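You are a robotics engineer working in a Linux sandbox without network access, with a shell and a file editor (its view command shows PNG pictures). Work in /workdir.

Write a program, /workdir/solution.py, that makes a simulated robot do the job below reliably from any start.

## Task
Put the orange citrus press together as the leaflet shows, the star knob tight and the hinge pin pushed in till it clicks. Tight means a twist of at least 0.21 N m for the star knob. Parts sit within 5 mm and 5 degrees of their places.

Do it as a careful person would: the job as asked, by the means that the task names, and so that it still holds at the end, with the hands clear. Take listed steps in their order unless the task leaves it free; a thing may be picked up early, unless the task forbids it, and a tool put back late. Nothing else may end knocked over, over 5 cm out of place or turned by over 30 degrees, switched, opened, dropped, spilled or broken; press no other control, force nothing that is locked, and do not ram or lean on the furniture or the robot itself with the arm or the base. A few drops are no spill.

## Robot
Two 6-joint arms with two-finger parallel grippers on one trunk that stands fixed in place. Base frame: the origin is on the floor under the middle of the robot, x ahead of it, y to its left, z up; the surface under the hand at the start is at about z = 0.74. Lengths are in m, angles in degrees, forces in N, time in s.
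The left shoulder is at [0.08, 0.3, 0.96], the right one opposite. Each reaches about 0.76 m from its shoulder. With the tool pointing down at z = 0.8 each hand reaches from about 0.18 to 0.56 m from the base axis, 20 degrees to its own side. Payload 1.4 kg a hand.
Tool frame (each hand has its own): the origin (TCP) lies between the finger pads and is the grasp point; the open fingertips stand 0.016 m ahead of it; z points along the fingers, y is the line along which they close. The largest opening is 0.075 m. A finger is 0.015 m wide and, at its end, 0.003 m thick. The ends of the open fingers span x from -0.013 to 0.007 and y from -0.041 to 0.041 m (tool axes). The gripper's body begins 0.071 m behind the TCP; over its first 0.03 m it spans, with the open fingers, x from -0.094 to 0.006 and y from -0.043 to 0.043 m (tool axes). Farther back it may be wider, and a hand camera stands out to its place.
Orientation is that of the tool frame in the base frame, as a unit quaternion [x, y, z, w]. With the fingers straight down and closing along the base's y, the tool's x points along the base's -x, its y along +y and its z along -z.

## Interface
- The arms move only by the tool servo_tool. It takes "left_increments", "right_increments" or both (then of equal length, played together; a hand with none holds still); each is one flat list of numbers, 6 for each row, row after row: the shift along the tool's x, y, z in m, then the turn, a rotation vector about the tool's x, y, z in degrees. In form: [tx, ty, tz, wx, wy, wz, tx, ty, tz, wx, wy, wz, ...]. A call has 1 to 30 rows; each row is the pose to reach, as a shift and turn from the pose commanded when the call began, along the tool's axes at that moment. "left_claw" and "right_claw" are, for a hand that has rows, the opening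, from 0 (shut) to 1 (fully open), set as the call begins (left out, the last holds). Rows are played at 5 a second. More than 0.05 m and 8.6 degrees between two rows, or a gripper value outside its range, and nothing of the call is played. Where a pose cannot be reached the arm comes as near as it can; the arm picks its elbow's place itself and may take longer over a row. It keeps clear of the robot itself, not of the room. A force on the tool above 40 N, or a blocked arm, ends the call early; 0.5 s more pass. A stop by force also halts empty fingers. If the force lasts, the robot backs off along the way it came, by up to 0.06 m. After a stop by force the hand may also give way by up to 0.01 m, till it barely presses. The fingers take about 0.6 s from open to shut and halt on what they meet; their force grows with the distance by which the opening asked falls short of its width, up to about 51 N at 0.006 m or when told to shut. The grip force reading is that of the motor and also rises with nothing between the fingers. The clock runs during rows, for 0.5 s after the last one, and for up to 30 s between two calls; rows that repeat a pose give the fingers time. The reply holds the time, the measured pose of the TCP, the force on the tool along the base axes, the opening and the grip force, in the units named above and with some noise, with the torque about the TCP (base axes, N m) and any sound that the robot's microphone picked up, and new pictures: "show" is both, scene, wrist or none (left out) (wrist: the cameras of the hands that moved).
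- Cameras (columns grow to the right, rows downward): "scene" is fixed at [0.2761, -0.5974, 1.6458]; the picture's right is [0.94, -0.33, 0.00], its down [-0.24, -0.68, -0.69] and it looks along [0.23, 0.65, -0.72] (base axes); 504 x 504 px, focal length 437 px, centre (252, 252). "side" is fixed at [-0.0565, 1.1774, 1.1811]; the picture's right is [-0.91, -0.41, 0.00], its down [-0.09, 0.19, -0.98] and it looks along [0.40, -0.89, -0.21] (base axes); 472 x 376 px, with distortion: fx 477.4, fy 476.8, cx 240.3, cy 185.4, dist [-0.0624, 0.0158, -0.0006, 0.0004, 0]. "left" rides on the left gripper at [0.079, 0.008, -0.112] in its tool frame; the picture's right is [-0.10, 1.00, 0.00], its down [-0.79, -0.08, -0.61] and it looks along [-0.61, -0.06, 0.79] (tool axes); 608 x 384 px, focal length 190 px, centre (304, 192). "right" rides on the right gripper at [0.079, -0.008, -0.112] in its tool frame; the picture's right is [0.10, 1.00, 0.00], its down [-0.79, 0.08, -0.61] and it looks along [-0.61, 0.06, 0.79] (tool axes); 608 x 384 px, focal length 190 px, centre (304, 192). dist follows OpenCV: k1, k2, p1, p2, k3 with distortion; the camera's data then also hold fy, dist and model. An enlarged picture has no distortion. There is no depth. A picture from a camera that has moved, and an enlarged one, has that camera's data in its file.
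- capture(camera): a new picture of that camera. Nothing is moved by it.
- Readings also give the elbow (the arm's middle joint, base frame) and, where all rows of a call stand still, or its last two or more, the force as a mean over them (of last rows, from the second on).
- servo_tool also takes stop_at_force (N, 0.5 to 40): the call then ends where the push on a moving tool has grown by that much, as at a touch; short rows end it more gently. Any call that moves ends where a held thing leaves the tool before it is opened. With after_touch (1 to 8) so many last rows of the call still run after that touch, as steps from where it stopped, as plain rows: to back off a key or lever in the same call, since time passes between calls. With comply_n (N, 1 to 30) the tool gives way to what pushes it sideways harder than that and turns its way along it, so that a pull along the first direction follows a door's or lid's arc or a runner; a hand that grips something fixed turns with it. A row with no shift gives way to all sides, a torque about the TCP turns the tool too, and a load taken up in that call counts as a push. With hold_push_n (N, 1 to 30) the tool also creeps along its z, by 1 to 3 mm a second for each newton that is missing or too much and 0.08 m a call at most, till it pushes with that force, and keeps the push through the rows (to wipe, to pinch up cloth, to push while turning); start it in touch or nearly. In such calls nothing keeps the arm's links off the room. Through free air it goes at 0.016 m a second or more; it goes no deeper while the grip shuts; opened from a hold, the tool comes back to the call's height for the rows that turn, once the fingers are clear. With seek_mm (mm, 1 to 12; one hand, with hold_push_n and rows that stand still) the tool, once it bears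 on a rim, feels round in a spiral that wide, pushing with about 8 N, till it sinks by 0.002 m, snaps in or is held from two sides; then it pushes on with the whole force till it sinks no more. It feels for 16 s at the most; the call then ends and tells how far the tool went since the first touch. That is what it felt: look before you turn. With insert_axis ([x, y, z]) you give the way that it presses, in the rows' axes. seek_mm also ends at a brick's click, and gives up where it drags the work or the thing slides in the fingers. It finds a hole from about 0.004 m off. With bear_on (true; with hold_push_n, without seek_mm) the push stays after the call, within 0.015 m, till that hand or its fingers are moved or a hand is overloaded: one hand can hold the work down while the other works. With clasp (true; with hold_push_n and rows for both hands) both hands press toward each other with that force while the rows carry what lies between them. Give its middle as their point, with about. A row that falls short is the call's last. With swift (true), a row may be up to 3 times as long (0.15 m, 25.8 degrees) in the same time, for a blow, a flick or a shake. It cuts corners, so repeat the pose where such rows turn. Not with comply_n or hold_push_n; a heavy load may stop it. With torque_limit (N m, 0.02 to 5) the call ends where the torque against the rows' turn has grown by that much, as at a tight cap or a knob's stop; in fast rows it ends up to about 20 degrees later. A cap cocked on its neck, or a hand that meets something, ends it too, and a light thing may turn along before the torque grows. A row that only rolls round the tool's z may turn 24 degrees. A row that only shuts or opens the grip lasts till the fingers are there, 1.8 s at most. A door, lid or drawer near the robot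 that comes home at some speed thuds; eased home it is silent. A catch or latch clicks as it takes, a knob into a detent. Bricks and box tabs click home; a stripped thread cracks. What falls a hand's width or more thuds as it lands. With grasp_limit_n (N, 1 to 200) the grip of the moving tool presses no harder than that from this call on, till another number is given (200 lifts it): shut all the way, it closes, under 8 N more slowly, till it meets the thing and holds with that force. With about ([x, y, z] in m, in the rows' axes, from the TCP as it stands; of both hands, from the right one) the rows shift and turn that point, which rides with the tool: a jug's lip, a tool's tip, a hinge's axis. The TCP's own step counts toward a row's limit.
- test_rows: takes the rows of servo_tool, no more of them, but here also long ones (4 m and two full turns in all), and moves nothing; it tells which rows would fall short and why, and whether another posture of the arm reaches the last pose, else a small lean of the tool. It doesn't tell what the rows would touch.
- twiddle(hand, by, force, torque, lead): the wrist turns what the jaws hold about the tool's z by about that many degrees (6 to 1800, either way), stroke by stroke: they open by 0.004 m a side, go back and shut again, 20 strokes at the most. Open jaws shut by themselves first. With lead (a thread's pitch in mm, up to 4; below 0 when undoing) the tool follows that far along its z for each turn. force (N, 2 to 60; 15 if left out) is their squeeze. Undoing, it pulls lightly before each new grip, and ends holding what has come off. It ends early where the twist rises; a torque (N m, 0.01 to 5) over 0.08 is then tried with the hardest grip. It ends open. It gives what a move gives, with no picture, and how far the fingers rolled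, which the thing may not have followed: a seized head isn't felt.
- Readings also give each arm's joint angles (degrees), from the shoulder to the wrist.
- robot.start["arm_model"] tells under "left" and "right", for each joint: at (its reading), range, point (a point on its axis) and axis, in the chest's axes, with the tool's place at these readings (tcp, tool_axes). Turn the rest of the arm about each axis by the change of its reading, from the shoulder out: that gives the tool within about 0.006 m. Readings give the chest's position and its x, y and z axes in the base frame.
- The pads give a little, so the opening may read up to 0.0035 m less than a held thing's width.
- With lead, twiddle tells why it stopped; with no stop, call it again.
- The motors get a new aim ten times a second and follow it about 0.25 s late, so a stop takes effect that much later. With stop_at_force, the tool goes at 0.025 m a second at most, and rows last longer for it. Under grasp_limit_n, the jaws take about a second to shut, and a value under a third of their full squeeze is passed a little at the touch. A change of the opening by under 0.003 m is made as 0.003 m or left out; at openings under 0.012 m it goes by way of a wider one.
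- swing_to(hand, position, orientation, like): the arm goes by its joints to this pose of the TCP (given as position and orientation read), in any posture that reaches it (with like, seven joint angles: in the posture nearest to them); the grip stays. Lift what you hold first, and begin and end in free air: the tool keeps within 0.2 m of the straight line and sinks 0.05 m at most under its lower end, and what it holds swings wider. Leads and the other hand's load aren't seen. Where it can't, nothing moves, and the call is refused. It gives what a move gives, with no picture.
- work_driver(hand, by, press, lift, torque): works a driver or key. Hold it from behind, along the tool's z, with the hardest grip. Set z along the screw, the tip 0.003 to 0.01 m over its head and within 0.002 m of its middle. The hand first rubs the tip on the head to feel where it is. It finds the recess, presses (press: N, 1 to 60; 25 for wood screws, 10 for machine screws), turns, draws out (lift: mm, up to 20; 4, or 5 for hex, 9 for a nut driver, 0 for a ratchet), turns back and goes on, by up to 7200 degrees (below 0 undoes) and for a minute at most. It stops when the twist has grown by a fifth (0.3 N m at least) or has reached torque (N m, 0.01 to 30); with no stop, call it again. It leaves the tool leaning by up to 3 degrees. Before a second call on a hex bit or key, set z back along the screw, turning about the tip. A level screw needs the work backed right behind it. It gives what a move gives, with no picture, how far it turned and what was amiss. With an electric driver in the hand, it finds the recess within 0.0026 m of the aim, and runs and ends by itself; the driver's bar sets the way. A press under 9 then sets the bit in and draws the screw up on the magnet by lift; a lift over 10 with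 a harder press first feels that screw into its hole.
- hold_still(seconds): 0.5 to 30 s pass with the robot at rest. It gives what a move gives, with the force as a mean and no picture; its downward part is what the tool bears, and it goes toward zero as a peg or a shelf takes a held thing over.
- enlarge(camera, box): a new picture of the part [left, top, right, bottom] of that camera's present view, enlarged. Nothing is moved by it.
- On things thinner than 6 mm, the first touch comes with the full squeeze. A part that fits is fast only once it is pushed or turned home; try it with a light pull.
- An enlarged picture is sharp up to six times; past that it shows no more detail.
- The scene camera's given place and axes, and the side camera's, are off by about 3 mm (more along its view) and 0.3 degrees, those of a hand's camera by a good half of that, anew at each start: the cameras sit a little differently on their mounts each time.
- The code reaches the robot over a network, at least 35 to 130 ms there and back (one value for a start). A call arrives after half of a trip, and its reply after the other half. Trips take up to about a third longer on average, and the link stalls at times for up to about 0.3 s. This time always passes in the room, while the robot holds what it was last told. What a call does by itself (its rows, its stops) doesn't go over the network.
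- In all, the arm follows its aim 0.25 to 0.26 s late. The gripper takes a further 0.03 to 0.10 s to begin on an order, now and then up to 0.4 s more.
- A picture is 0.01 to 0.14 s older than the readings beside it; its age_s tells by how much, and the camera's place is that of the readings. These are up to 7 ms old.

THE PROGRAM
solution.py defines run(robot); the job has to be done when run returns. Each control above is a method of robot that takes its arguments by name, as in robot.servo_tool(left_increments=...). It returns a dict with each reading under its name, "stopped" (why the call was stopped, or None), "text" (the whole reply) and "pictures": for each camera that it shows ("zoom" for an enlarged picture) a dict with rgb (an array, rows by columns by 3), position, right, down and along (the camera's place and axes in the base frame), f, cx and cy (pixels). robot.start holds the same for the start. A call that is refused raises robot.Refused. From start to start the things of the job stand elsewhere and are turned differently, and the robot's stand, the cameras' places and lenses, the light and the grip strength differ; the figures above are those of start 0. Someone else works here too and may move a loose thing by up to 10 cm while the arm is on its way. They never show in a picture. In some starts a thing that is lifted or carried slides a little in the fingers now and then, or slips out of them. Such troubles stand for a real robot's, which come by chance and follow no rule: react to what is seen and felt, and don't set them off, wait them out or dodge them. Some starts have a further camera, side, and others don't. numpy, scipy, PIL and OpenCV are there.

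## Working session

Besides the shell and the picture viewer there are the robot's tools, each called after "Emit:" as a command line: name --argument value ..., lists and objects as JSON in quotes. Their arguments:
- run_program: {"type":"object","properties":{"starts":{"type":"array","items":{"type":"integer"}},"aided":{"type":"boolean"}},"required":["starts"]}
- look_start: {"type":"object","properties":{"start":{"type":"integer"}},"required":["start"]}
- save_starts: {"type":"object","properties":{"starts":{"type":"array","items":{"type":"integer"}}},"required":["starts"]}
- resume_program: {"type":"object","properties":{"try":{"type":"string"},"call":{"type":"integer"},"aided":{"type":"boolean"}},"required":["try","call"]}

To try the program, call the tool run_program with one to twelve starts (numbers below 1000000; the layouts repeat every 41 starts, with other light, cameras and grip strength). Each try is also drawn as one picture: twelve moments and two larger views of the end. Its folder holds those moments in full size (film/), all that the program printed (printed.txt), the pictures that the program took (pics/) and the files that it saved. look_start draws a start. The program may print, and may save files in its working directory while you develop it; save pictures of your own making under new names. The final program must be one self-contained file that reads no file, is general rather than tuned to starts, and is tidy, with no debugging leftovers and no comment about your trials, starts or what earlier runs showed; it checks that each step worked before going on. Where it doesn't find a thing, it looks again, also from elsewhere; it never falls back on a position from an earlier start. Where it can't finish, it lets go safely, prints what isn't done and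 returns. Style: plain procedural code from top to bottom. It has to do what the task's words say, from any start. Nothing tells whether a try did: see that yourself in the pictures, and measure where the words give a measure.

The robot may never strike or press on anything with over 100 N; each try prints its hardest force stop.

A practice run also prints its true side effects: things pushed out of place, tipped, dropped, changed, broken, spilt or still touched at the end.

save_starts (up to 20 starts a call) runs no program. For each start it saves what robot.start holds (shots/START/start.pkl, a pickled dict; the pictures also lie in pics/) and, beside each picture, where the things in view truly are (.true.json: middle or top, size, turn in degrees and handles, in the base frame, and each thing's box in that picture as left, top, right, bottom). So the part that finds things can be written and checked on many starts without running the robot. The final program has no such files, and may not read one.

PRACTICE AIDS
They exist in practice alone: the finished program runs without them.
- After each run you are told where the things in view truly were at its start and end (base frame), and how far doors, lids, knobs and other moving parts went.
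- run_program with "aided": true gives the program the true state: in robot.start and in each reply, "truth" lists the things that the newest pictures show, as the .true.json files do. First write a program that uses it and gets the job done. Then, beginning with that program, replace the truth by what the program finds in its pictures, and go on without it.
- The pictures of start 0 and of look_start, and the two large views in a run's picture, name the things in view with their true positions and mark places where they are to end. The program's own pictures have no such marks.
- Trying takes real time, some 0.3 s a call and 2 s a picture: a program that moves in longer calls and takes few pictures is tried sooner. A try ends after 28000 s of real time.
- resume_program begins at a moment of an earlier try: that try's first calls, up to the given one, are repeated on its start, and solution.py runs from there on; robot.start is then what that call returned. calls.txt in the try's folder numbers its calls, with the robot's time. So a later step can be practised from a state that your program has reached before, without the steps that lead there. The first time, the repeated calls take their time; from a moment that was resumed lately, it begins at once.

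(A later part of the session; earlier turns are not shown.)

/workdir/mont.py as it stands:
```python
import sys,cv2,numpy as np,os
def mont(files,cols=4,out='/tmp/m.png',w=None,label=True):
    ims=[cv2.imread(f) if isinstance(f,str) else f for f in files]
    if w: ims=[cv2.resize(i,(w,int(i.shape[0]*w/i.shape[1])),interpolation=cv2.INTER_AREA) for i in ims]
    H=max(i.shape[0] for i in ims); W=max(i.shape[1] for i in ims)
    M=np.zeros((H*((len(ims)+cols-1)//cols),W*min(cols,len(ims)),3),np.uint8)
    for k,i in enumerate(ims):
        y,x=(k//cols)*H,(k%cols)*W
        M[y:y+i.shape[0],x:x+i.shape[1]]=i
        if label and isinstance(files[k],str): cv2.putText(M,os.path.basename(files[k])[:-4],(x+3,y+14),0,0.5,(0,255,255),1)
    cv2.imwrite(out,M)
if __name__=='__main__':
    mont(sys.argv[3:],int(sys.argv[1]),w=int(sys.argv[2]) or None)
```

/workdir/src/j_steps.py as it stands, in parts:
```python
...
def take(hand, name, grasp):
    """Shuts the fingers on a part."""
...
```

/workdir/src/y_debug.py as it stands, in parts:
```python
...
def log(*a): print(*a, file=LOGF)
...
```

```bash
cd /workdir && cat src/h_plan.py
```

```text
# ---------------------------------------------------------------- room to move

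def obstacles(*without):
    """The surfaces of all parts that are neither held nor named."""
    points = [apply(where(name), SURFACE[name]) for name in PARTS
              if known(name) and name not in without and world['on'][name] not in HANDS]
    return cKDTree(np.vstack(points + [[0, 0, 0]]))


def over_board(points, margin=0.0):
    if not known('board'):
        return np.ones(np.shape(points)[:-1], bool)
    local = apply(inv(where('board')), points)
    return (np.abs(local[..., :2]) < MESH['board']['V'].max(0)[:2] + margin).all(-1)


def slab_gaps(P):
    ahead, off = P[..., 0] - SLAB_FRONT, np.abs(P[..., 2] - SLAB_MIDDLE) - SLAB_HALF
    return np.hypot(np.maximum(ahead, 0), np.maximum(off, 0)) + np.minimum(np.maximum(ahead, off), 0)


def fixed_gaps(P):
    """How far points are from the table, the board and the robot's trunk."""
    posts = np.hypot(np.hypot(P[..., 0] - 0.06, np.abs(P[..., 1]) - 0.3), np.maximum(P[..., 2] - 1.0, 0)) - 0.065
    return np.minimum(P[..., 2] - np.where(over_board(P, 0.004), BOARD_TOP, TABLE), np.minimum(slab_gaps(P), posts))


def clutter_height(P):
    """How high things that are not looked at may stand around the board and the stand's strip of table."""
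    if not known('board') or not known('stand'):
        return np.where(P[..., 0] > 0.2, 0.97, TABLE)
    x, y = P[..., 0], P[..., 1] - where('board')[1, 3]
    height = np.where((y < -0.21) | (y > 0.39), 0.78, TABLE)
    height = np.where((y > 0.48) & (x > 0.2), 0.95, height)
    return np.maximum(height, TABLE + np.minimum(2 * (x - world['far']), 0.3))


def gripper_at(tools, width):
    points, side, margin = GRIPPER
    across = np.reshape(width, (-1, 1, 1)) / 2 * side[:, None] * tools[:, None, :3, 1]
    return carried(tools, points) + across, margin


def gaps(hand, tools, width, tree, load=None, far=0.02, passing=False):
    """For each tool pose, the least gap (up to far) between the arm, with its load, and anything else.

    The fingers keep off unseen clutter only in passing."""
    def least(P, margin, wary):
        near = np.minimum(tree.query(P, distance_upper_bound=far + np.max(margin))[0], fixed_gaps(P))
        return (np.minimum(near, np.where(wary, P[..., 2] - clutter_height(P), far + 1)) - margin).min(1)

    motor = carried(tools, np.array([(-0.044, 0, -0.1), (-0.044, 0, -0.14)]))
    links = np.concatenate([arm_links(hand, arm_joints(hand, tools)[0])[:, 4:], motor], 1)
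    found = np.minimum(least(*gripper_at(tools, width), passing | (GRIPPER[1] == 0)), least(links, 0.048, True))
    if load is not None:
        found = np.minimum(found, least(carried(tools, load), 0.001, passing))
    return np.minimum(found, far)


def room(hand, tools):
    """Degrees left to the nearest joint limit, allowing for the joints' errors."""
    q = arm_joints(hand, tools)[0]
    return np.minimum(arm_joints(hand, tools)[1], joint_room(q - np.degrees(world['value'][hand + ' joints'])))


# ---------------------------------------------------------------- grasps

def pinch(point, width, leans, depths=(2, 5, 8), about=('z', 0), fitting=(), middle=-3.0, cost=0.0):
    """Grasps across a point of a part (mm), closing along its y turned by about, leaning by each of leans.

    A positive lean lowers the hand's camera. The leans in fitting are those at which the part may be fitted."""
    grasps = []
    for lean in leans:
        for depth in depths:
            x = middle + 5 * np.sin(np.radians(lean))
            T = shift(*np.array(point) / 1000) @ turn(*about) @ turn('y', 180 - lean)
            grasps.append(dict(T=T @ shift(-x / 1000, 0, -depth / 1000), width=width / 1000, fits=lean in fitting,
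                               cost=cost + 0.06 * depth + 0.5 * (wrap(lean, 180) / 60) ** 2))
    return grasps


def straddle(frame, width, leans, low, top, fitting=(), cost=0.0):
    """Grasps of a wall that runs along a frame's x: the fingers reach down to low (mm), centred below its top."""
    grasps = []
    for lean in leans:
        P = GRIPPER[0][GRIPPER[1] == 1] @ rot('y', 180 - lean).T
        rise = low / 1000 - P[:, 2].min()
        x = P[P[:, 2] + rise < top / 1000, 0]
        grasps.append(dict(T=frame @ shift(-(x.min() + x.max()) / 2, 0, rise) @ turn('y', 180 - lean),
                           width=width / 1000, fits=lean in fitting, cost=cost + 0.4 + 0.5 * (lean / 60) ** 2))
    return grasps


def grasps_of(name):
    """The grasps of a part in which the open fingers are clear of it."""
    every, some, flipped = range(-180, 180, 15), range(-60, 61, 10), ('z', 180)
    if name == 'stand':
        grasps = [g for k in range(4)
                  for g in pinch((0, 0, 180), 19.6, range(-30, 51, 10), (2,), ('z', 90 * k), cost=3.0 * (k % 2))]
    elif name == 'ring':
        grasps = (pinch((29, 0, 21.5), 13.6, (0,), (8,), fitting=(0,))
                  + pinch((30, 0, 21.5), 13.6, (4,), (8,), fitting=(4,))
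                  + pinch((-2, 0, 20), 33, every, (2, 8)) + pinch((-2, 0, 20), 33, every, (2, 8), flipped))
        for a in range(-135, 136, 45):
            for side in (90, -90):
                wall = shift(0.085) @ turn('z', a) @ shift(0.044) @ turn('z', side)
                grasps += straddle(wall, 11, some, 2.5, 11.6, range(31) if abs(a) == 90 else (), 0.3)
    elif name == 'funnel':
        leans = range(-40, 71, 5)
        grasps = [g for side in (0.0445, -0.0445) for g in straddle(shift(0, side), 5, leans, 38, 50, leans)]
        for side in (1, -1):
            grasps += pinch((0, -47 * side, 41.2), 17.5, (0,), (10.5,), ('x', 90 * side), cost=0.4)
        grasps += pinch((0, 0, 4.5), 31.2, range(90, 271, 15), (6, 10), cost=0.3)
    elif name == 'cone':
        grasps = straddle(np.eye(4), 49, range(-45, 61, 5), 4.8, 14, range(-30, 51))
        for about in (('z', 0), flipped):
            by_brim = pinch((0, 1.5, 37), 1.5, some, (11,), about, cost=0.5)
            grasps += [dict(g, T=turn('x', 90) @ g['T']) for g in by_brim]
    elif name == 'head':
        grasps = (pinch((-1, 0, 21), 33, range(-180, 180, 10), (2, 6), fitting=(0, 10, 20, 30))
                  + pinch((-1, 0, 21), 33, every, (2, 6), flipped))
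        for side in (90, -90):
            grasps += pinch((-1, 0, 18), 36, every, (2, 6), ('x', side), cost=0.2)
    elif name == 'knob':
        grasps = pinch((0, 0, 15), 30, (0,), (4,), fitting=(0,), middle=0.0, cost=-0.2)
        for a in (0, 30):
            grasps += pinch((0, 0, 15), 30 + a / 20, range(-180, 180, 10), (4, 8, 12), ('z', a), cost=a / 300)
            grasps += pinch((0, 0, 8), 30 + a / 20, range(-125, -99, 5), (8, 12), ('z', a), cost=0.3)
        grasps += straddle(shift(0, 0, 0.023) @ turn('z', 30) @ turn('y', 180), 31.5, range(-50, 51, 10), 2.5, 12.8)
        for a in (90, -90):
            grasps += pinch((0, 0, 11.5), 23, (0, 20, 40), (4,), ('x', a), cost=0.6)
    elif name == 'lever':
        grasps = pinch((75, 0, 0), 11.2, range(-90, 91, 10), (4,), fitting=(0, 10, 20))
        for about in (('z', 0), flipped):
            grasps += pinch((108, 0, 0), 11.2, every, (4,), about, cost=0.2)
        by_handle = [g for a in every for g in pinch((144, 0, 0), 21, range(-45, 46, 15), (4, 8), ('x', a), cost=0.6)]
        grasps += by_handle + [dict(g, T=shift(0.144) @ turn('z', 180) @ shift(-0.144) @ g['T']) for g in by_handle]
    else:
        grasps = (pinch((-14, 0, 0), 22, some, (8.5, 10.5), flipped, (-10, 0))
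                  + pinch((-11, 0, 0), 22, range(-90, 91, 10), (8.5, 10.5)))
    tools, widths = np.array([g['T'] for g in grasps]), np.array([open_for(g) for g in grasps])
    tree, clear = cKDTree(SURFACE[name]), np.ones(len(grasps), bool)
    for width in (widths, widths - 0.008):
        P, margin = gripper_at(tools, width)
        clear &= (tree.query(P, distance_upper_bound=0.02)[0] - margin).min(1) > 0.0017
    return [g for g, ok in zip(grasps, clear) if ok]


def open_for(grasp):
    return min(grasp['width'] + 0.02, 0.075)


def stand_off(name):
    """From a grasp to where the hand waits before it and goes after it."""
    return shift(-0.04, 0, -0.005) if name == 'stand' else shift(0, 0, -0.03 if name == 'knob' else -0.045)


def lookout(hand, name, tool):
    """The pose nearest to this one from which the hand's camera sees a part past the robot's slab."""
    tools = moved([tool] * 9, np.linspace(0, 0.064, 9)[:, None] * (1, 0, 0))
    eyes = (tools @ world['value'][hand + ' camera'])[:, None, None, :3, 3]
    rays = eyes + np.linspace(0, 1, 30)[:, None] * (corners(name)[::3, None] - eyes)
    seen = (slab_gaps(rays).min(-1) > 0.003).mean(-1)
    free = (gaps(hand, tools, 0.06, obstacles()) > 0.003) & (room(hand, tools) > 1)
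    return tools[(np.minimum(seen, 0.9) * (free | (np.arange(9) == 0))).argmax()]


# ---------------------------------------------------------------- which hand takes a part, how, and where to

LIFT = 0.03


def hold_costs(hand, name, poses, grasps, tree, entry=None, least_gap=0.0009, least_room=1.5):
    """For each pose of a part and each grasp: its cost (inf if it can't be done) and the best symmetric turn."""
    turned = SYMMETRY[name][None] @ np.array([g['T'] for g in grasps])[:, None]
    width = np.array([open_for(g) for g in grasps]) - 0.008 * (entry is not None)
    along = LIFT * UP if entry is None else entry

    def stages(k):
        tools = poses[k[0]] @ turned[k[1:]]
        return np.stack([tools, tools @ stand_off(name), moved(tools, along / 2), moved(tools, along)])

    heights = np.einsum('pi,gtij->pgtj', poses[:, 2], turned)
    ok = (heights[..., :3] @ GRIPPER_TIPS.T).min(-1) + heights[..., 3] > TABLE
    ok &= np.array([entry is None or g['fits'] for g in grasps])[:, None]
    strain, cost, k = np.full(ok.shape, np.inf), np.full(ok.shape, np.inf), np.nonzero(ok)
    spare = room(hand, stages(k)).min(0)
    strain[k] = np.where(spare > least_room, 2 * np.exp(-np.abs(spare) / 5) + np.exp(-np.abs(spare) / 30), np.inf)
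    # A round part's turns are checked for collisions from the handiest on, as long as one could be better.
    for turns in np.moveaxis(np.argsort(strain, -1)[..., :6], -1, 0):
        best_yet = cost.min(-1) - 0.15 * (len(poses) > 1)
        left = np.nonzero(np.take_along_axis(strain, turns[..., None], -1)[..., 0] < best_yet)
        for n in range(0, len(left[0]), 400):
            k = tuple(index[n:n + 400] for index in (*left, turns[left]))
            cost[k] = strain[k]
            for stage in range(2 if entry is None else 4):
                gap_left = gaps(hand, stages(k)[stage], width[k[1]], tree, far=0.008)
                touching = np.maximum(0.0009 - gap_left, 0) * 1500 + 3 * (gap_left < 0.0009)
                cost[k] += np.where(gap_left > least_gap, 0.5 * (1 - gap_left / 0.008) ** 2 + touching, np.inf)
                k = tuple(index[gap_left > least_gap] for index in k)
    return cost.min(-1) + [g['cost'] for g in grasps], cost.argmin(-1)


def board_spots(name, rests, count, seed=0):
    """Poses, drawn at random, in which a part would lie wholly on the board."""
    dice, spots = np.random.default_rng(seed), []
    while len(spots) < count:
        at = apply(where('board'), [*np.sin(dice.uniform(-1.4, 1.4, 2)) * (0.135, 0.165), 0])
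        lie = rest_pose(name, rests[len(spots) % len(rests)])
        T = shift(*at[:2], BOARD_TOP) @ turn('z', dice.uniform(0, 360)) @ lie
        P = apply(T, MESH[name]['shell'])
        if over_board(P[P[:, 2] < BOARD_TOP + 0.008], -0.004).all():
            spots.append(T)
    return np.array(spots)


def crowds(tree, name, spots):
    """At which of these poses a part would come too near to the points of a tree."""
    return np.isfinite(tree.query(carried(spots, MESH[name]['shell']), distance_upper_bound=0.012)[0]).any(1)


def free_spots(name, rests, count):
    spots = board_spots(name, rests, count)
    return spots[~crowds(obstacles(name), name, spots)]


def release_costs(name, grasps):
    """What it costs to put down a part that is held by one grasp with the hand posed as for another.

    Only the knob may be let go a little aslant; it rights itself."""
    G, width = np.array([g['T'] for g in grasps]), np.array([g['width'] for g in grasps])
    angle = np.degrees(np.arccos(np.clip(G[:, :3, 2] @ G[:, :3, 2].T, -1, 1)))
    alike = (G[:, :3, 1] @ G[:, :3, 1].T > 0.999) & (angle < 21) & (width[:, None] == width) & (name == 'knob')
    return np.where(np.eye(len(G), dtype=bool), 0, np.where(alike, 0.05 + (angle / 25) ** 2, np.inf))


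def cheapest_way(name, ignored=(), keep_clear=None):
    """The first carry of the cheapest chain of carries to a part's place, or with keep_clear only out of that room.

    The chain may take up the room of the ignored parts. Gives None if there is none."""
    grasps, tree = grasps_of(name), obstacles(name, *ignored)
    count, release = len(grasps), release_costs(name, grasps)

    def costs(poses, **options):
        found = [hold_costs(hand, name, poses, grasps, tree, **options) for hand in HANDS]
        return np.hstack([f[0] for f in found]), np.hstack([f[1] for f in found])

    def tool(T, k, turns):
        return T @ SYMMETRY[name][turns[k]] @ grasps[k % count]['T']

    (first,), (first_turns,) = costs(where(name)[None], least_gap=-0.002)
    for tried_name, tried_hand, T in world['tried']:
        if tried_name == name:
            like = [np.exp(-gap(T, g['T'])[1] / 20 - gap(T, g['T'])[0] / 0.03) for g in grasps]
            first.reshape(2, -1)[HANDS.index(tried_hand)] += 0.7 * np.array(like)
    last = np.full(2 * count, np.inf)
    if keep_clear is None:
        last = costs(place_of(name)[None], entry=ENTRY[name] * way_out(name))[0][0]
    total, k, spot, tools = (first + last).min(), (first + last).argmin(), None, []
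    spots, takes, turns, puts = [], [], [], []
    for seed, effort in enumerate((1, 3, 6, 6, 6, 6)):
        if total < (5 if seed < 2 else np.inf) or np.isinf(first).all():
            break
        rests = [(0, 0)] if seed == 0 and tilt_of(where(name)) < 45 else STEADY[name]
        more = board_spots(name, rests, effort * max(80, 30000 // count // len(SYMMETRY[name])), seed)
        more = more[~crowds(tree, name, more) & (keep_clear is None or ~crowds(keep_clear, name, more))]
        for T, take, turned in zip(more, *costs(more)):
            if np.isfinite(take).any():
                take += sum(1.5 * crowds(cKDTree(corners(part)), name, T[None])[0] for part in ignored)
                spots, takes, turns = spots + [T], takes + [take], turns + [turned]
                puts.append((take.reshape(2, 1, -1) + release).min(-1).ravel())
        if not spots:
            continue
        # What is left to do with the part in each grasp, and with the part lying at each spot.
        holding = last
        for _ in range(5):
            lying_there = (takes + holding).min(1) if keep_clear is None else np.zeros(len(spots))
            by_spot = np.array(puts) + lying_there[:, None] + 2
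            holding = np.minimum(last, by_spot.min(0))
        if (first + by_spot).min() < total:
            s, k = np.unravel_index((first + by_spot).argmin(), by_spot.shape)
            put = k - k % count + (takes[s].reshape(2, -1)[k // count] + release[k % count]).argmin()
            tools = [tool(spots[s], j, turns[s]) for j in (put, (takes[s] + holding).argmin())]
            total, spot = (first + by_spot).min(), spots[s] @ SYMMETRY[name][turns[s][put]]
    if np.isinf(total):
        return None
    tools = np.array(tools + [tool(where(name), k, first_turns)])
    taken = gripper_at(np.vstack([tools, tools @ stand_off(name)]), 0.06)[0].reshape(-1, 3)
    way = dict(name=name, hand=HANDS[k // count], grasp=grasps[k % count], turn=first_turns[k], spot=spot, cost=total)
    if spot is not None:
        way['release'] = tools[0] @ inv(way['grasp']['T'])
        taken = np.vstack([taken, apply(spot, SURFACE[name])])
    return dict(way, room=cKDTree(taken))


def level_knob():
    """A knob on its side rests on one of its lobes or on two, which a picture from afar tells only roughly."""
    if 'knob' in loose_parts() and 45 < tilt_of(where('knob')) < 135:
        T = where('knob')
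        world['value']['knob'] = T @ turn('z', wrap(np.degrees(np.arctan2(T[2, 1], T[2, 0])), 30))


def choose_carry(name, keep_clear=None):
    """The next carry toward a part's place: of that part, or else of one that is in its way."""
    level_knob()
    way = cheapest_way(name, keep_clear=keep_clear)
    if way is None and keep_clear is None:
        others = [part for part in loose_parts() if part != name]
        wanted = cheapest_way(name, others)
        for part in others if wanted else ():
            if way is None and crowds(wanted['room'], part, where(part)[None])[0]:
                way = cheapest_way(part, keep_clear=wanted['room'])
    if way is None:
        forget(name)
        raise Trouble('no hand can take the ' + TITLE[name] + ' and bring it on')
    relabel(way['name'], SYMMETRY[way['name']][way['turn']])
    return way


def holding_costs(hand, name, poses, entry=None):
    """What it costs the hand to bring the part that it holds to each of these poses."""
    grasp = dict(T=inv(world['value'][name]), width=opening(hand), fits=True, cost=0.0)
    return hold_costs(hand, name, poses, [grasp], obstacles(), entry, least_gap=-0.001, least_room=0)[0][:, 0]


def handiest(hand, name, T, entry):
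    """Of the poses that look like T, the one to which the hand best brings the part that it holds."""
    poses = T @ SYMMETRY[name]
    tools = poses @ inv(world['value'][name])
    tree, worth = obstacles(), np.inf
    for stage in (tools, moved(tools, entry), tools @ stand_off(name)):
        clear = gaps(hand, stage, opening(hand) + 0.01, tree, far=0.012)
        worth = np.minimum(worth, np.minimum(room(hand, stage), 30) - 3000 * (0.012 - clear))
    return poses[worth.argmax()]


# ---------------------------------------------------------------- the stand's own place

STAND_MIDDLE = shift(0.058)
STRIP = (0.2, 0.392)  # The free strip of table, along the board's y.


def upright(T):
    """The stand set squarely on the table where the middle of its foot is."""
    return shift(*(T @ STAND_MIDDLE)[:2, 3], TABLE) @ turn('z', yaw_of(T)) @ inv(STAND_MIDDLE)


def stand_path(start, by):
    """Upright poses in which the stand turns by that angle and comes near the robot, keeping to its strip."""
    board, middle = where('board'), (start @ STAND_MIDDLE)[:3, 3]
    front = apply(board, [-0.15, 0.1, 0])[0]
    goal = np.clip(middle[0], *(np.clip(front, (0.25, 0.29), 0.345) + STAND_MIDDLE[0, 3]))
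    beside, path = apply(inv(board), middle)[1], [upright(start)]
    for s in np.linspace(0, 1, int(max(abs(goal - middle[0]) / 0.02, abs(by) / 12)) + 3)[1:]:
        turned = turn('z', yaw_of(start) + s * by) @ inv(STAND_MIDDLE)
        half = (apply(turned, MESH['stand base']['V']) @ board[:3, 1]).max()
        beside += np.clip(max(min(beside, STRIP[1] - half), STRIP[0] + half) - beside, -0.008, 0.008)
        x = middle[0] + s * (goal - middle[0])
        path.append(shift(x, (beside - apply(inv(board), [x, 0, TABLE])[1]) / board[1, 1], TABLE) @ turned)


def stand_carry(start, yaw, grasps):
    """The cheapest way for the left hand to slide the stand to that yaw: its cost, the grasp and the path."""
    best = (np.inf, None, None)
    short = wrap(yaw - yaw_of(start))
    for by in (short, short - np.copysign(360, short)):
        path = stand_path(start, by)
        tools = path[:, None] @ np.array([g['T'] for g in grasps])
        roll = arm_joints('left', tools)[0][..., 5]
        spare = np.minimum(room('left', tools).min(0), room('left', tools[[0, -1]] @ stand_off('stand')).min(0))
        spare -= 1000 * (np.abs(np.diff(roll, axis=0)).max(0) > 90)
        cost = np.where(spare > 2.5, 2 * np.exp(-np.maximum(spare, 0) / 5) + [g['cost'] for g in grasps], np.inf)
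        if cost.min() + abs(by) / 200 < best[0]:
            best = (cost.min() + abs(by) / 200, grasps[cost.argmin()], path)
    return best


def choose_stand_carry():
    """The first carry of the cheapest way to turn the stand's pad away from the robot: its grasp and its path."""
    grasps = grasps_of('stand')
    best = stand_carry(where('stand'), 0, grasps)
    for yaw in range(-165, 181, 15):
        cost, grasp, path = stand_carry(where('stand'), yaw, grasps)
        if grasp:
            cost += 1.5 + min(stand_carry(path[-1], 0, grasps)[0], 10 + abs(yaw) / 10)
        if cost < best[0]:
            best = (cost, grasp, path)
    if not best[1]:
        raise Trouble('the stand is out of reach')
    return best[1:]


def stand_is_handy():
    distance, angle = gap(where('stand') @ STAND_MIDDLE, stand_path(where('stand'), 0)[-1] @ STAND_MIDDLE)
    return distance < 0.014 and abs(yaw_of(where('stand'))) < 20
```

```bash
cd /workdir && cat src/i_move.py src/y_debug.py
```

```text
# ---------------------------------------------------------------- moving

PARKED = {'left': np.array([125.0, -10, 110, 75, 0, 0]), 'right': np.array([-125.0, -10, 110, 75, 0, 0])}


def servo(hand, readings, width=None, onward=False, **options):
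    """One call: the hand goes through these readings, counted from where it reads now.

    With onward they count from where it was last sent instead, so that a push or a load is not made up for."""
    steps = inv(world['aim' if onward else 'reading'][hand]) @ np.array(readings)
    options[hand + '_increments'] = [float(v) for D in steps for v in (*D[:3, 3], *rotvec(D))]
    if width is not None:
        options[hand + '_claw'] = float(np.clip(width / 0.075, 0, 1))
    reply = note(world['robot'].servo_tool(**options))
    world['aim'][hand] = world['reading'][hand] if reply['stopped'] else readings[-1]
    world['heard'] += any(sound in reply.get('heard', '') for sound in ('click', 'snap'))
    return reply


def follow(hand, path, pace=1.0, width=None, onward=False, **options):
    """Goes through a list of true poses, easing in and out. At pace 1 a row is 35 mm or 7 degrees at most.

    Tells whether it got to the end without a stop."""
    path = [world['aim' if onward else 'reading'][hand]] + [reading_for(hand, T) for T in path]
    along = np.cumsum([0] + [max(np.array(gap(A, B)) / (0.035, 7)) / pace + 1e-9 for A, B in zip(path, path[1:])])
    count = int(np.ceil(along[-1] + min(2, along[-1])))
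    marks = np.cumsum(np.minimum(1, np.minimum(np.arange(1, count + 1), np.arange(count, 0, -1)) / 2.5))
    marks = np.interp(marks / marks[-1] * along[-1], along, np.arange(len(path)))
    rows = [blend(path[k], path[k + 1], s - k) for s in marks for k in [min(int(s), len(path) - 2)]]
    for k, some in enumerate(np.array_split(rows, int(max(len(rows) / 30.01, along[-1] * pace / 25)) + 1)):
        if servo(hand, some, width, onward or k > 0, **options)['stopped']:
            return False
    return True


def glide(hand, T, pace=0.4, width=None, **options):
    return follow(hand, [blend(where(hand), T, s) for s in (0.25, 0.5, 0.75, 1)], pace, width, **options)


def settle(hand, T, within=0.0008, times=4):
    """Corrects the hand's pose, since the soft joints come to rest a little off."""
    for _ in range(times):
        distance, angle = gap(where(hand), T)
        if distance < within and angle < 800 * within:
            break
        glide(hand, blend(where(hand), T, 1 if distance > 0.003 else 0.75), 0.3)


def relax(hand):
    """Sends the hand to where it is, so that it stops pushing."""
    follow(hand, [where(hand)], 0.2, onward=True)


def grip(hand, width, force=200):
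    for _ in range(2):
        servo(hand, [world['aim'][hand]] * 3, width, onward=True, grasp_limit_n=force)
        if width == 0 or abs(opening(hand) - width) < 0.004:
            break
    return opening(hand)


def load_of(hand):
    name = held_by(hand)
    return None if name is None else apply(world['value'][name], MESH[name]['shell'])


def find_path(hand, goal, width):
    """Tool poses to the goal, straight in the joints or by way of higher postures, that keep clear of everything."""
    tree, load = obstacles(), load_of(hand)
    start, end = arm_joints(hand, np.array([where(hand), goal]))[0]
    at_ends = gaps(hand, np.array([where(hand), goal]), width, tree, load, passing=True) - 0.002
    dice = np.random.default_rng(0)
    ways = [[start, end]]
    for size in np.repeat(np.geomspace(4, 45, 12), 30):
        vias = []
        for s in ([dice.uniform(0, 1)], [dice.uniform(0, 0.25), dice.uniform(0.75, 1)])[dice.integers(2)]:
            q = start + s * (end - start) + size * dice.normal(size=6) * (0.4, 0.3, 0.3, 0.5, 0.3, 0.3)
            q += size * dice.uniform(0, 1) * np.array([0, -1, 0, 1, 0, 0])
            vias.append(np.clip(q, JOINT_LOW + (4, 40, 20, 4, 4, 4), JOINT_HIGH - (4, 4, 25, 4, 4, 4)))
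        ways.append([start, *vias, end])
    best, best_lack = None, np.inf
    for way in ways:
        q = np.vstack([np.linspace(a, b, int(np.abs((b - a) * (1, 1, 1, 0.6, 0.6, 0.5)).max() / 2) + 2)[1:]
                       for a, b in zip(way, way[1:])])
        tools = np.array([arm_pose(hand, x) for x in q])
        went = np.cumsum(np.linalg.norm(np.diff(tools[:, :3, 3], axis=0, prepend=where(hand)[None, :3, 3]), axis=1))
        wanted = np.minimum(0.02, np.minimum(at_ends[0] + 0.15 * went, at_ends[1] + 0.15 * (went[-1] - went)))
        for some in (slice(None, None, 5), slice(None)):
            lack = (wanted[some] - gaps(hand, tools[some], width, tree, load, passing=True)).max()
            if lack >= best_lack:
                break
        else:
            best, best_lack = tools, lack
            if lack <= 0:
                break
    return best if best_lack < 0.008 else None


def travel(hand, goal, width=None, short_by=0.0):
    """Brings the hand through free air to a pose, or on the way there as near to it as short_by."""
    path = find_path(hand, goal, max(opening(hand), width or 0))
    if path is None:
        raise Trouble('there is no clear way for the ' + hand + ' arm')
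    path = path[np.minimum.accumulate(np.linalg.norm((path - goal)[:, :3, 3], axis=1)) >= short_by]
    if len(path) and not follow(hand, path, 0.8 if held_by(hand) else 1.0, width):
        raise Trouble('the ' + hand + ' arm was stopped on its way')


def rise(hand, by):
    """Goes up by that much, or as far as the arm reaches."""
    poses = moved([where(hand)] * 9, np.linspace(0, by, 9)[:, None] * UP)
    spare = room(hand, poses)
    glide(hand, poses[np.cumprod(spare > min(spare[0], 1.0) - 1).sum() - 1])


def is_parked(hand):
    return abs(world['joints'][hand][0] - PARKED[hand][0]) < 10


def park(hand):
    """Swings an idle arm out of the other's way and out of the scene camera's view."""
    if not is_parked(hand):
        travel(hand, arm_pose(hand, PARKED[hand]))


def other(hand):
    return HANDS[1 - HANDS.index(hand)]


# ================================================================ debug only
import time, pickle, traceback, copy, os
np.set_printoptions(precision=1, suppress=True, linewidth=220)
LOGF = open('log.txt', 'w', buffering=1)
DBG = dict(n=0, calls=0, truth={}, last=None)
TN = dict(ring='ring arm', head='fork head', lever='press lever', pin='hinge pin', knob='star knob', cone='reamer cone', funnel='juice funnel', stand='citrus press stand', board='parts board')
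def log(*a): print(*a, file=LOGF)
def _centre(n):
    V = MESH[n]['V']; lo = V.min(0)
    if n in ('stand', 'cone'): lo[2] = 0
    return (V.max(0) + lo) / 2
def _err(n):
    t = DBG['truth'].get(TN.get(n))
    if t is None or not known(n): return ''
    return 'err %s' % (1000 * (apply(where(n), _centre(n)) - t['centre']))
def _state(): return copy.deepcopy({k: v for k, v in world.items() if k not in ('robot', 'reply')} | dict(reply={k: v for k, v in world['reply'].items() if k not in ('pictures', 'truth')}))
class _Spy:
    def __init__(s, robot):
        s.robot, s.start, s.Refused = robot, robot.start, robot.Refused
        s.got(robot.start)
    def got(s, reply):
        tr = reply.get('truth'); DBG['t'] = reply.get('time_s', DBG.get('t', 0))
        if DBG['t'] > 1500: raise SystemError('time')
        if tr: DBG['truth'].update({t['name']: t for t in tr})
        for k in reply:
            if k not in DBG.setdefault('keys', set(reply)) and k not in ('pictures', 'truth') and not any(w in k for w in ('joints allow', 'mean force', 'times; it has', 'enlarged', 'fingers rolled', 'strokes', 'stops so far', 'stopped in row')): log('   EXTRA', k, reply[k])
        return reply
    def __getattr__(s, name):
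        def call(**k):
            DBG['calls'] += 1
            return s.got(getattr(s.robot, name)(**k))
        return call
_begin = begin
def begin(robot): _begin(_Spy(robot))
_servo = servo
def servo(hand, readings, width=None, onward=False, **options):
    r = _servo(hand, readings, width, onward, **options)
    D = world['reading'][hand]; B = readings[-1]
    log('  #%d s %s n%d %s%s%s off %s %.1f F%s tq%.2f w%.1f %s' % (DBG['calls'], hand[0], len(readings), 'on ' * onward, '' if width is None else 'w=%.0f ' % (1000 * width), ' '.join(map(str, options.values())),
        1000 * (D - B)[:3, 3], gap(D, B)[1], np.round(r[hand + '_wrist_force']).astype(int), r[hand + '_ft_torque'][2], 1000 * opening(hand), r['stopped'] or ''))
    return r
_enlarged = enlarged
def enlarged(camera, box):
    v = _enlarged(camera, box); v['id'] = DBG['calls']
    cv2.imwrite('v%03d.jpg' % v['id'], v['rgb'][..., ::-1], [1, 97])
    return v
_best_fit = best_fit
def best_fit(view, name, slack=0.0):
    t = time.process_time(); DBG['n'] += 1
    with open('fits.pkl', 'ab') as f: pickle.dump((DBG['n'], {k: view[k] for k in ('f', 'centre', 'size', 'camera', 'frame', 'id')}, name, slack, _state()), f)
    fit = _best_fit(view, name, slack); fit['n'] = DBG['n']; fit['T_'] = fit['T']
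    log('  m%d #%d %s %s%s %s sc%.2f ev%.0f su%.0f co%.2f len%.0f d%s%s %.1fs' % (DBG['n'], view['id'], view['frame'][0], name, '~' * int(np.ndim(slack) > 0), 'ok' if convincing(fit) else 'NO', fit['score'], fit['evidence'], fit['surprise'], fit['colour'], 1000 * fit['length'], 1000 * fit['offset'][:3], np.degrees(fit['offset'][3:]), time.process_time() - t))
    return fit
_learn = learn
def learn(name, fit):
    _learn(name, fit)
    log('    learn m%d %s %s' % (fit['n'], _err(name), 'off %.1f %.1f %.1f' % tuple(np.array(off_place(name)) * (1000, 1000, 1)) if name in MATE and known(MATE[name]) and known('stand') and np.linalg.norm((where(name) - place_of(name))[:3, 3]) < 0.13 else ''))
def _traced(name):
    f = globals()[name]
    def g(*a, **k):
        short = [x if isinstance(x, str) else ('lean%.0f w%.0f' % (np.degrees(np.arccos(-x['T'][2, 2])), 1000 * x['width']) if isinstance(x, dict) and 'T' in x else '%.4g' % x if isinstance(x, float) else '.') for x in a]
        log('%s(%s) #%d' % (name, ' '.join(short), DBG['calls'])); t = time.process_time()
        if name == 'next_step':
            with open('steps.pkl', 'ab') as h: pickle.dump((DBG['calls'], _state()), h)
        r = f(*a, **k)
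        if name.startswith(('choose', 'find')) and time.process_time() - t > 3: log('   cpu %.1fs' % (time.process_time() - t))
        return r
    globals()[name] = g
for _n in 'look_below straighten_lever feel_in sway_in lower push_through tighten start_thread next_step take put_down put_aside move_stand line_up bring slide_in leave find survey screw_down click_pin recover find_in_hand give_up_holding'.split():
    if _n in globals(): _traced(_n)
def _after(name, say):
    f = globals()[name]
    def g(*a, **k):
        r = f(*a, **k); log(*say(r, *a)); return r
    globals()[name] = g
_after('drag_to', lambda r, spot, *a: ('     drag', 1000 * (inv(spot @ STAND_MIDDLE) @ where('stand') @ STAND_MIDDLE)[:3, 3], rotvec(inv(spot) @ where('stand'))))
_after('holds_fast', lambda r, *a: ('   caught', r))
_after('squeeze', lambda r, hand, grasp, above: ('   squeeze', above, r, world['heard']))
def _trouble_init(s, text): Exception.__init__(s, text); log('TROUBLE', text)
Trouble.__init__ = _trouble_init
_run = run
def run(robot):
    t = time.time()
    try: _run(robot)
    except SystemError as e: log('STOP', e)
    except Exception:
        log(traceback.format_exc()); print(traceback.format_exc()[-200:])
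    log('END calls', DBG['calls'], 'sim %.0fs' % DBG['t'], 'fast', sorted(world['fast']), 'real %.0fs cpu %.0fs' % (time.time() - t, time.process_time()), 'fitted', [n for n in PARTS if world['on'].get(n) == 'stand'])
```

```bash
cd /workdir && python3 mont.py 3 600 runs/032_start109/v108.jpg runs/032_start109/v114.jpg runs/032_start109/v121.jpg runs/032_start109/v146.jpg runs/032_start109/v154.jpg runs/032_start109/v162.jpg; ls -la /tmp/m.png
```

```text
-rw-r--r-- 1 agent agent 1972769 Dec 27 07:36 /tmp/m.png
```

View /tmp/m.png

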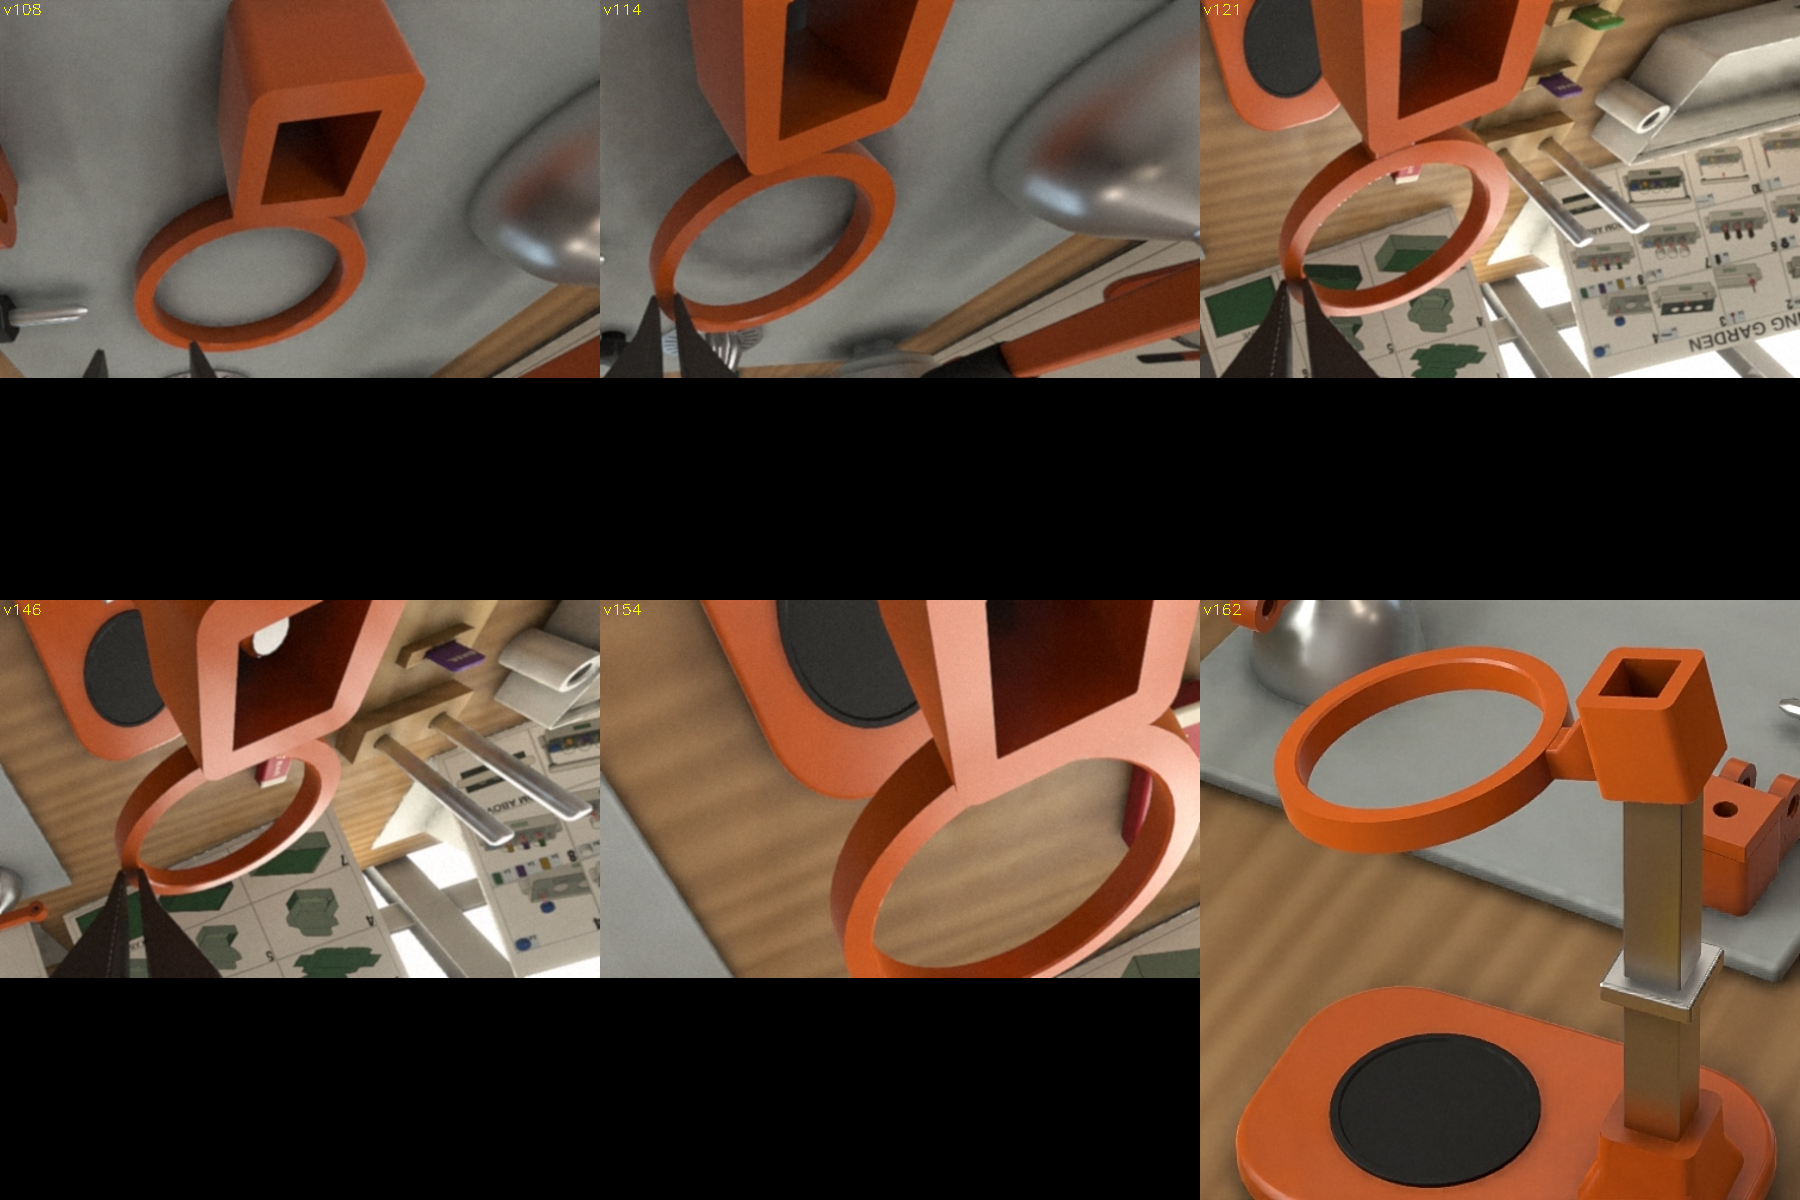

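```bash
cd /workdir && for r in 025 026 029 031 032; do for d in runs/${r}_*; do python3 - $d <<'P'
import sys,re
L=[l.strip() for l in open(sys.argv[1]+'/log.txt') if not l.startswith('  ')]
out=[];on=False
for l in L:
    if l.startswith('take(') :
        on=' ring ' in l
        if on: out.append(l.replace('take','').replace(' ring ',' '))
    elif on and (l.startswith('TROUBLE') or l.startswith('put_down') or l.startswith('leave') or l.startswith('feel')): out.append(l[:45].replace('(left ring)','').replace('(right ring)','').replace('TROUBLE the ring arm','!!'))
print(sys.argv[1][5:],' '.join(out[:8]))
P
done; done
```

```text
025_start11 (left lean30 w11) #80 leave #113 !! is not where it was !! is nowhere to be seen !! is nowhere to be seen !! is nowhere to be seen !! is nowhere to be seen
025_start12 (left lean30 w11) #54 leave #79
025_start14 (left lean4 w14) #94 leave #118
025_start16 (right lean30 w33) #129 put_down(right ring . .) #142 (left lean4 w14) #151 leave #178
025_start2 (left lean0 w11) #97 leave #126
025_start23 (left lean4 w14) #65 leave #92
025_start3 (left lean30 w11) #51 leave #82
025_start34 (left lean4 w14) #86 leave #112
025_start35 (left lean4 w14) #85 !! is not where it was (left lean30 w11) #92 leave #121
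025_start37 (left lean30 w11) #51 leave #80
025_start5 (left lean4 w14) #59 !! is not where it was (left lean30 w11) #66 leave #95
025_start7 (left lean4 w14) #124 leave #146
026_start41 (left lean30 w11) #123 leave #144
026_start44 (left lean45 w33) #60 put_down(left ring . .) #70 (right lean30 w11) #79 leave #111
026_start45 (left lean30 w11) #62 leave #95
026_start47 (left lean4 w14) #102 leave #129
026_start50 (left lean4 w14) #20 leave #48
026_start54 (left lean30 w11) #62 leave #92
026_start56 (left lean4 w14) #64 leave #93
026_start58 (left lean4 w14) #97 leave #119
026_start59 (left lean30 w11) #65 leave #91
026_start60 (left lean4 w14) #48 leave #80
026_start61 (left lean30 w11) #57 leave #88 (left lean20 w11) #94 leave #103
026_start64 (left lean4 w14) #63 leave #86
029_start62 (left lean4 w14) #51 leave #78
029_start65 (right lean0 w33) #102 put_down(right ring . .) #116 (left lean30 w11) #124 feel_in(left ring . 0.0815) #198 feel_in(left ring . 0.0815) #245 feel_in(left ring . 0.0815) #287 feel_in(left ring . 0.0815) #332 !! does not go in
029_start66 (left lean30 w11) #83 leave #116
029_start67 (left lean30 w11) #50 leave #80
029_start68 (left lean30 w11) #102 leave #132 !! is not where it was
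029_start69 (left lean30 w11) #52 !! is not where it was (left lean30 w11) #59 leave #86 TROUBLE no hand can take the funnel and bring TROUBLE no hand can take the funnel and bring TROUBLE no hand can take the funnel and bring TROUBLE no hand can take the funnel and bring
029_start70 (left lean30 w11) #60 leave #89
029_start71 (left lean30 w11) #57 !! is not in the fingers as leave #88 (left lean30 w11) #96 leave #107 (left lean20 w11) #113 leave #128 (left lean20 w11) #134
029_start73 (left lean30 w11) #91 leave #120
029_start74 (left lean30 w11) #52 leave #87
029_start77 (left lean30 w11) #55 leave #84 TROUBLE no hand can take the funnel and bring TROUBLE no hand can take the funnel and bring TROUBLE no hand can take the funnel and bring TROUBLE no hand can take the funnel and bring TROUBLE no hand can take the funnel and bring
029_start79 (left lean4 w14) #97 leave #122
031_start105 (left lean4 w14) #61 !! is not where it was (left lean30 w11) #70 leave #98
031_start106 (right lean30 w11) #78 leave #145 !! is not where it was
031_start112 (left lean30 w11) #54 leave #89
031_start118 (left lean30 w11) #63 leave #98
031_start42 (left lean30 w11) #49 leave #78
031_start49 (left lean4 w14) #46 leave #73
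031_start51 (left lean30 w11) #158 !! is not where it was (left lean20 w11) #165 leave #193
031_start52 (left lean30 w11) #62 leave #93
031_start53 (left lean30 w11) #54 leave #89
031_start63 (left lean30 w11) #95 leave #126
031_start72 (left lean30 w11) #51 leave #87
031_start80 (left lean30 w11) #104 leave #140
032_start109 (left lean30 w11) #102 !! is not in the fingers as !! is not in the fingers as !! is nowhere to be seen !! is nowhere to be seen !! is nowhere to be seen !! is nowhere to be seen !! is nowhere to be seen
032_start110 (left lean30 w11) #66 leave #96
032_start146 (left lean4 w14) #61 leave #92
032_start43 (left lean0 w11) #105 leave #157
032_start46 (left lean4 w14) #124 leave #157
032_start48 (left lean4 w14) #101 leave #132
032_start55 (left lean4 w14) #92 leave #122
032_start57 (right lean30 w33) #132 put_down(right ring . .) #144 (left lean30 w11) #153 leave #191
032_start75 (left lean4 w14) #85 leave #121
032_start76 (left lean4 w14) #95 leave #125
032_start78 (left lean30 w11) #54 leave #95
032_start92 (left lean30 w11) #155 leave #190
```

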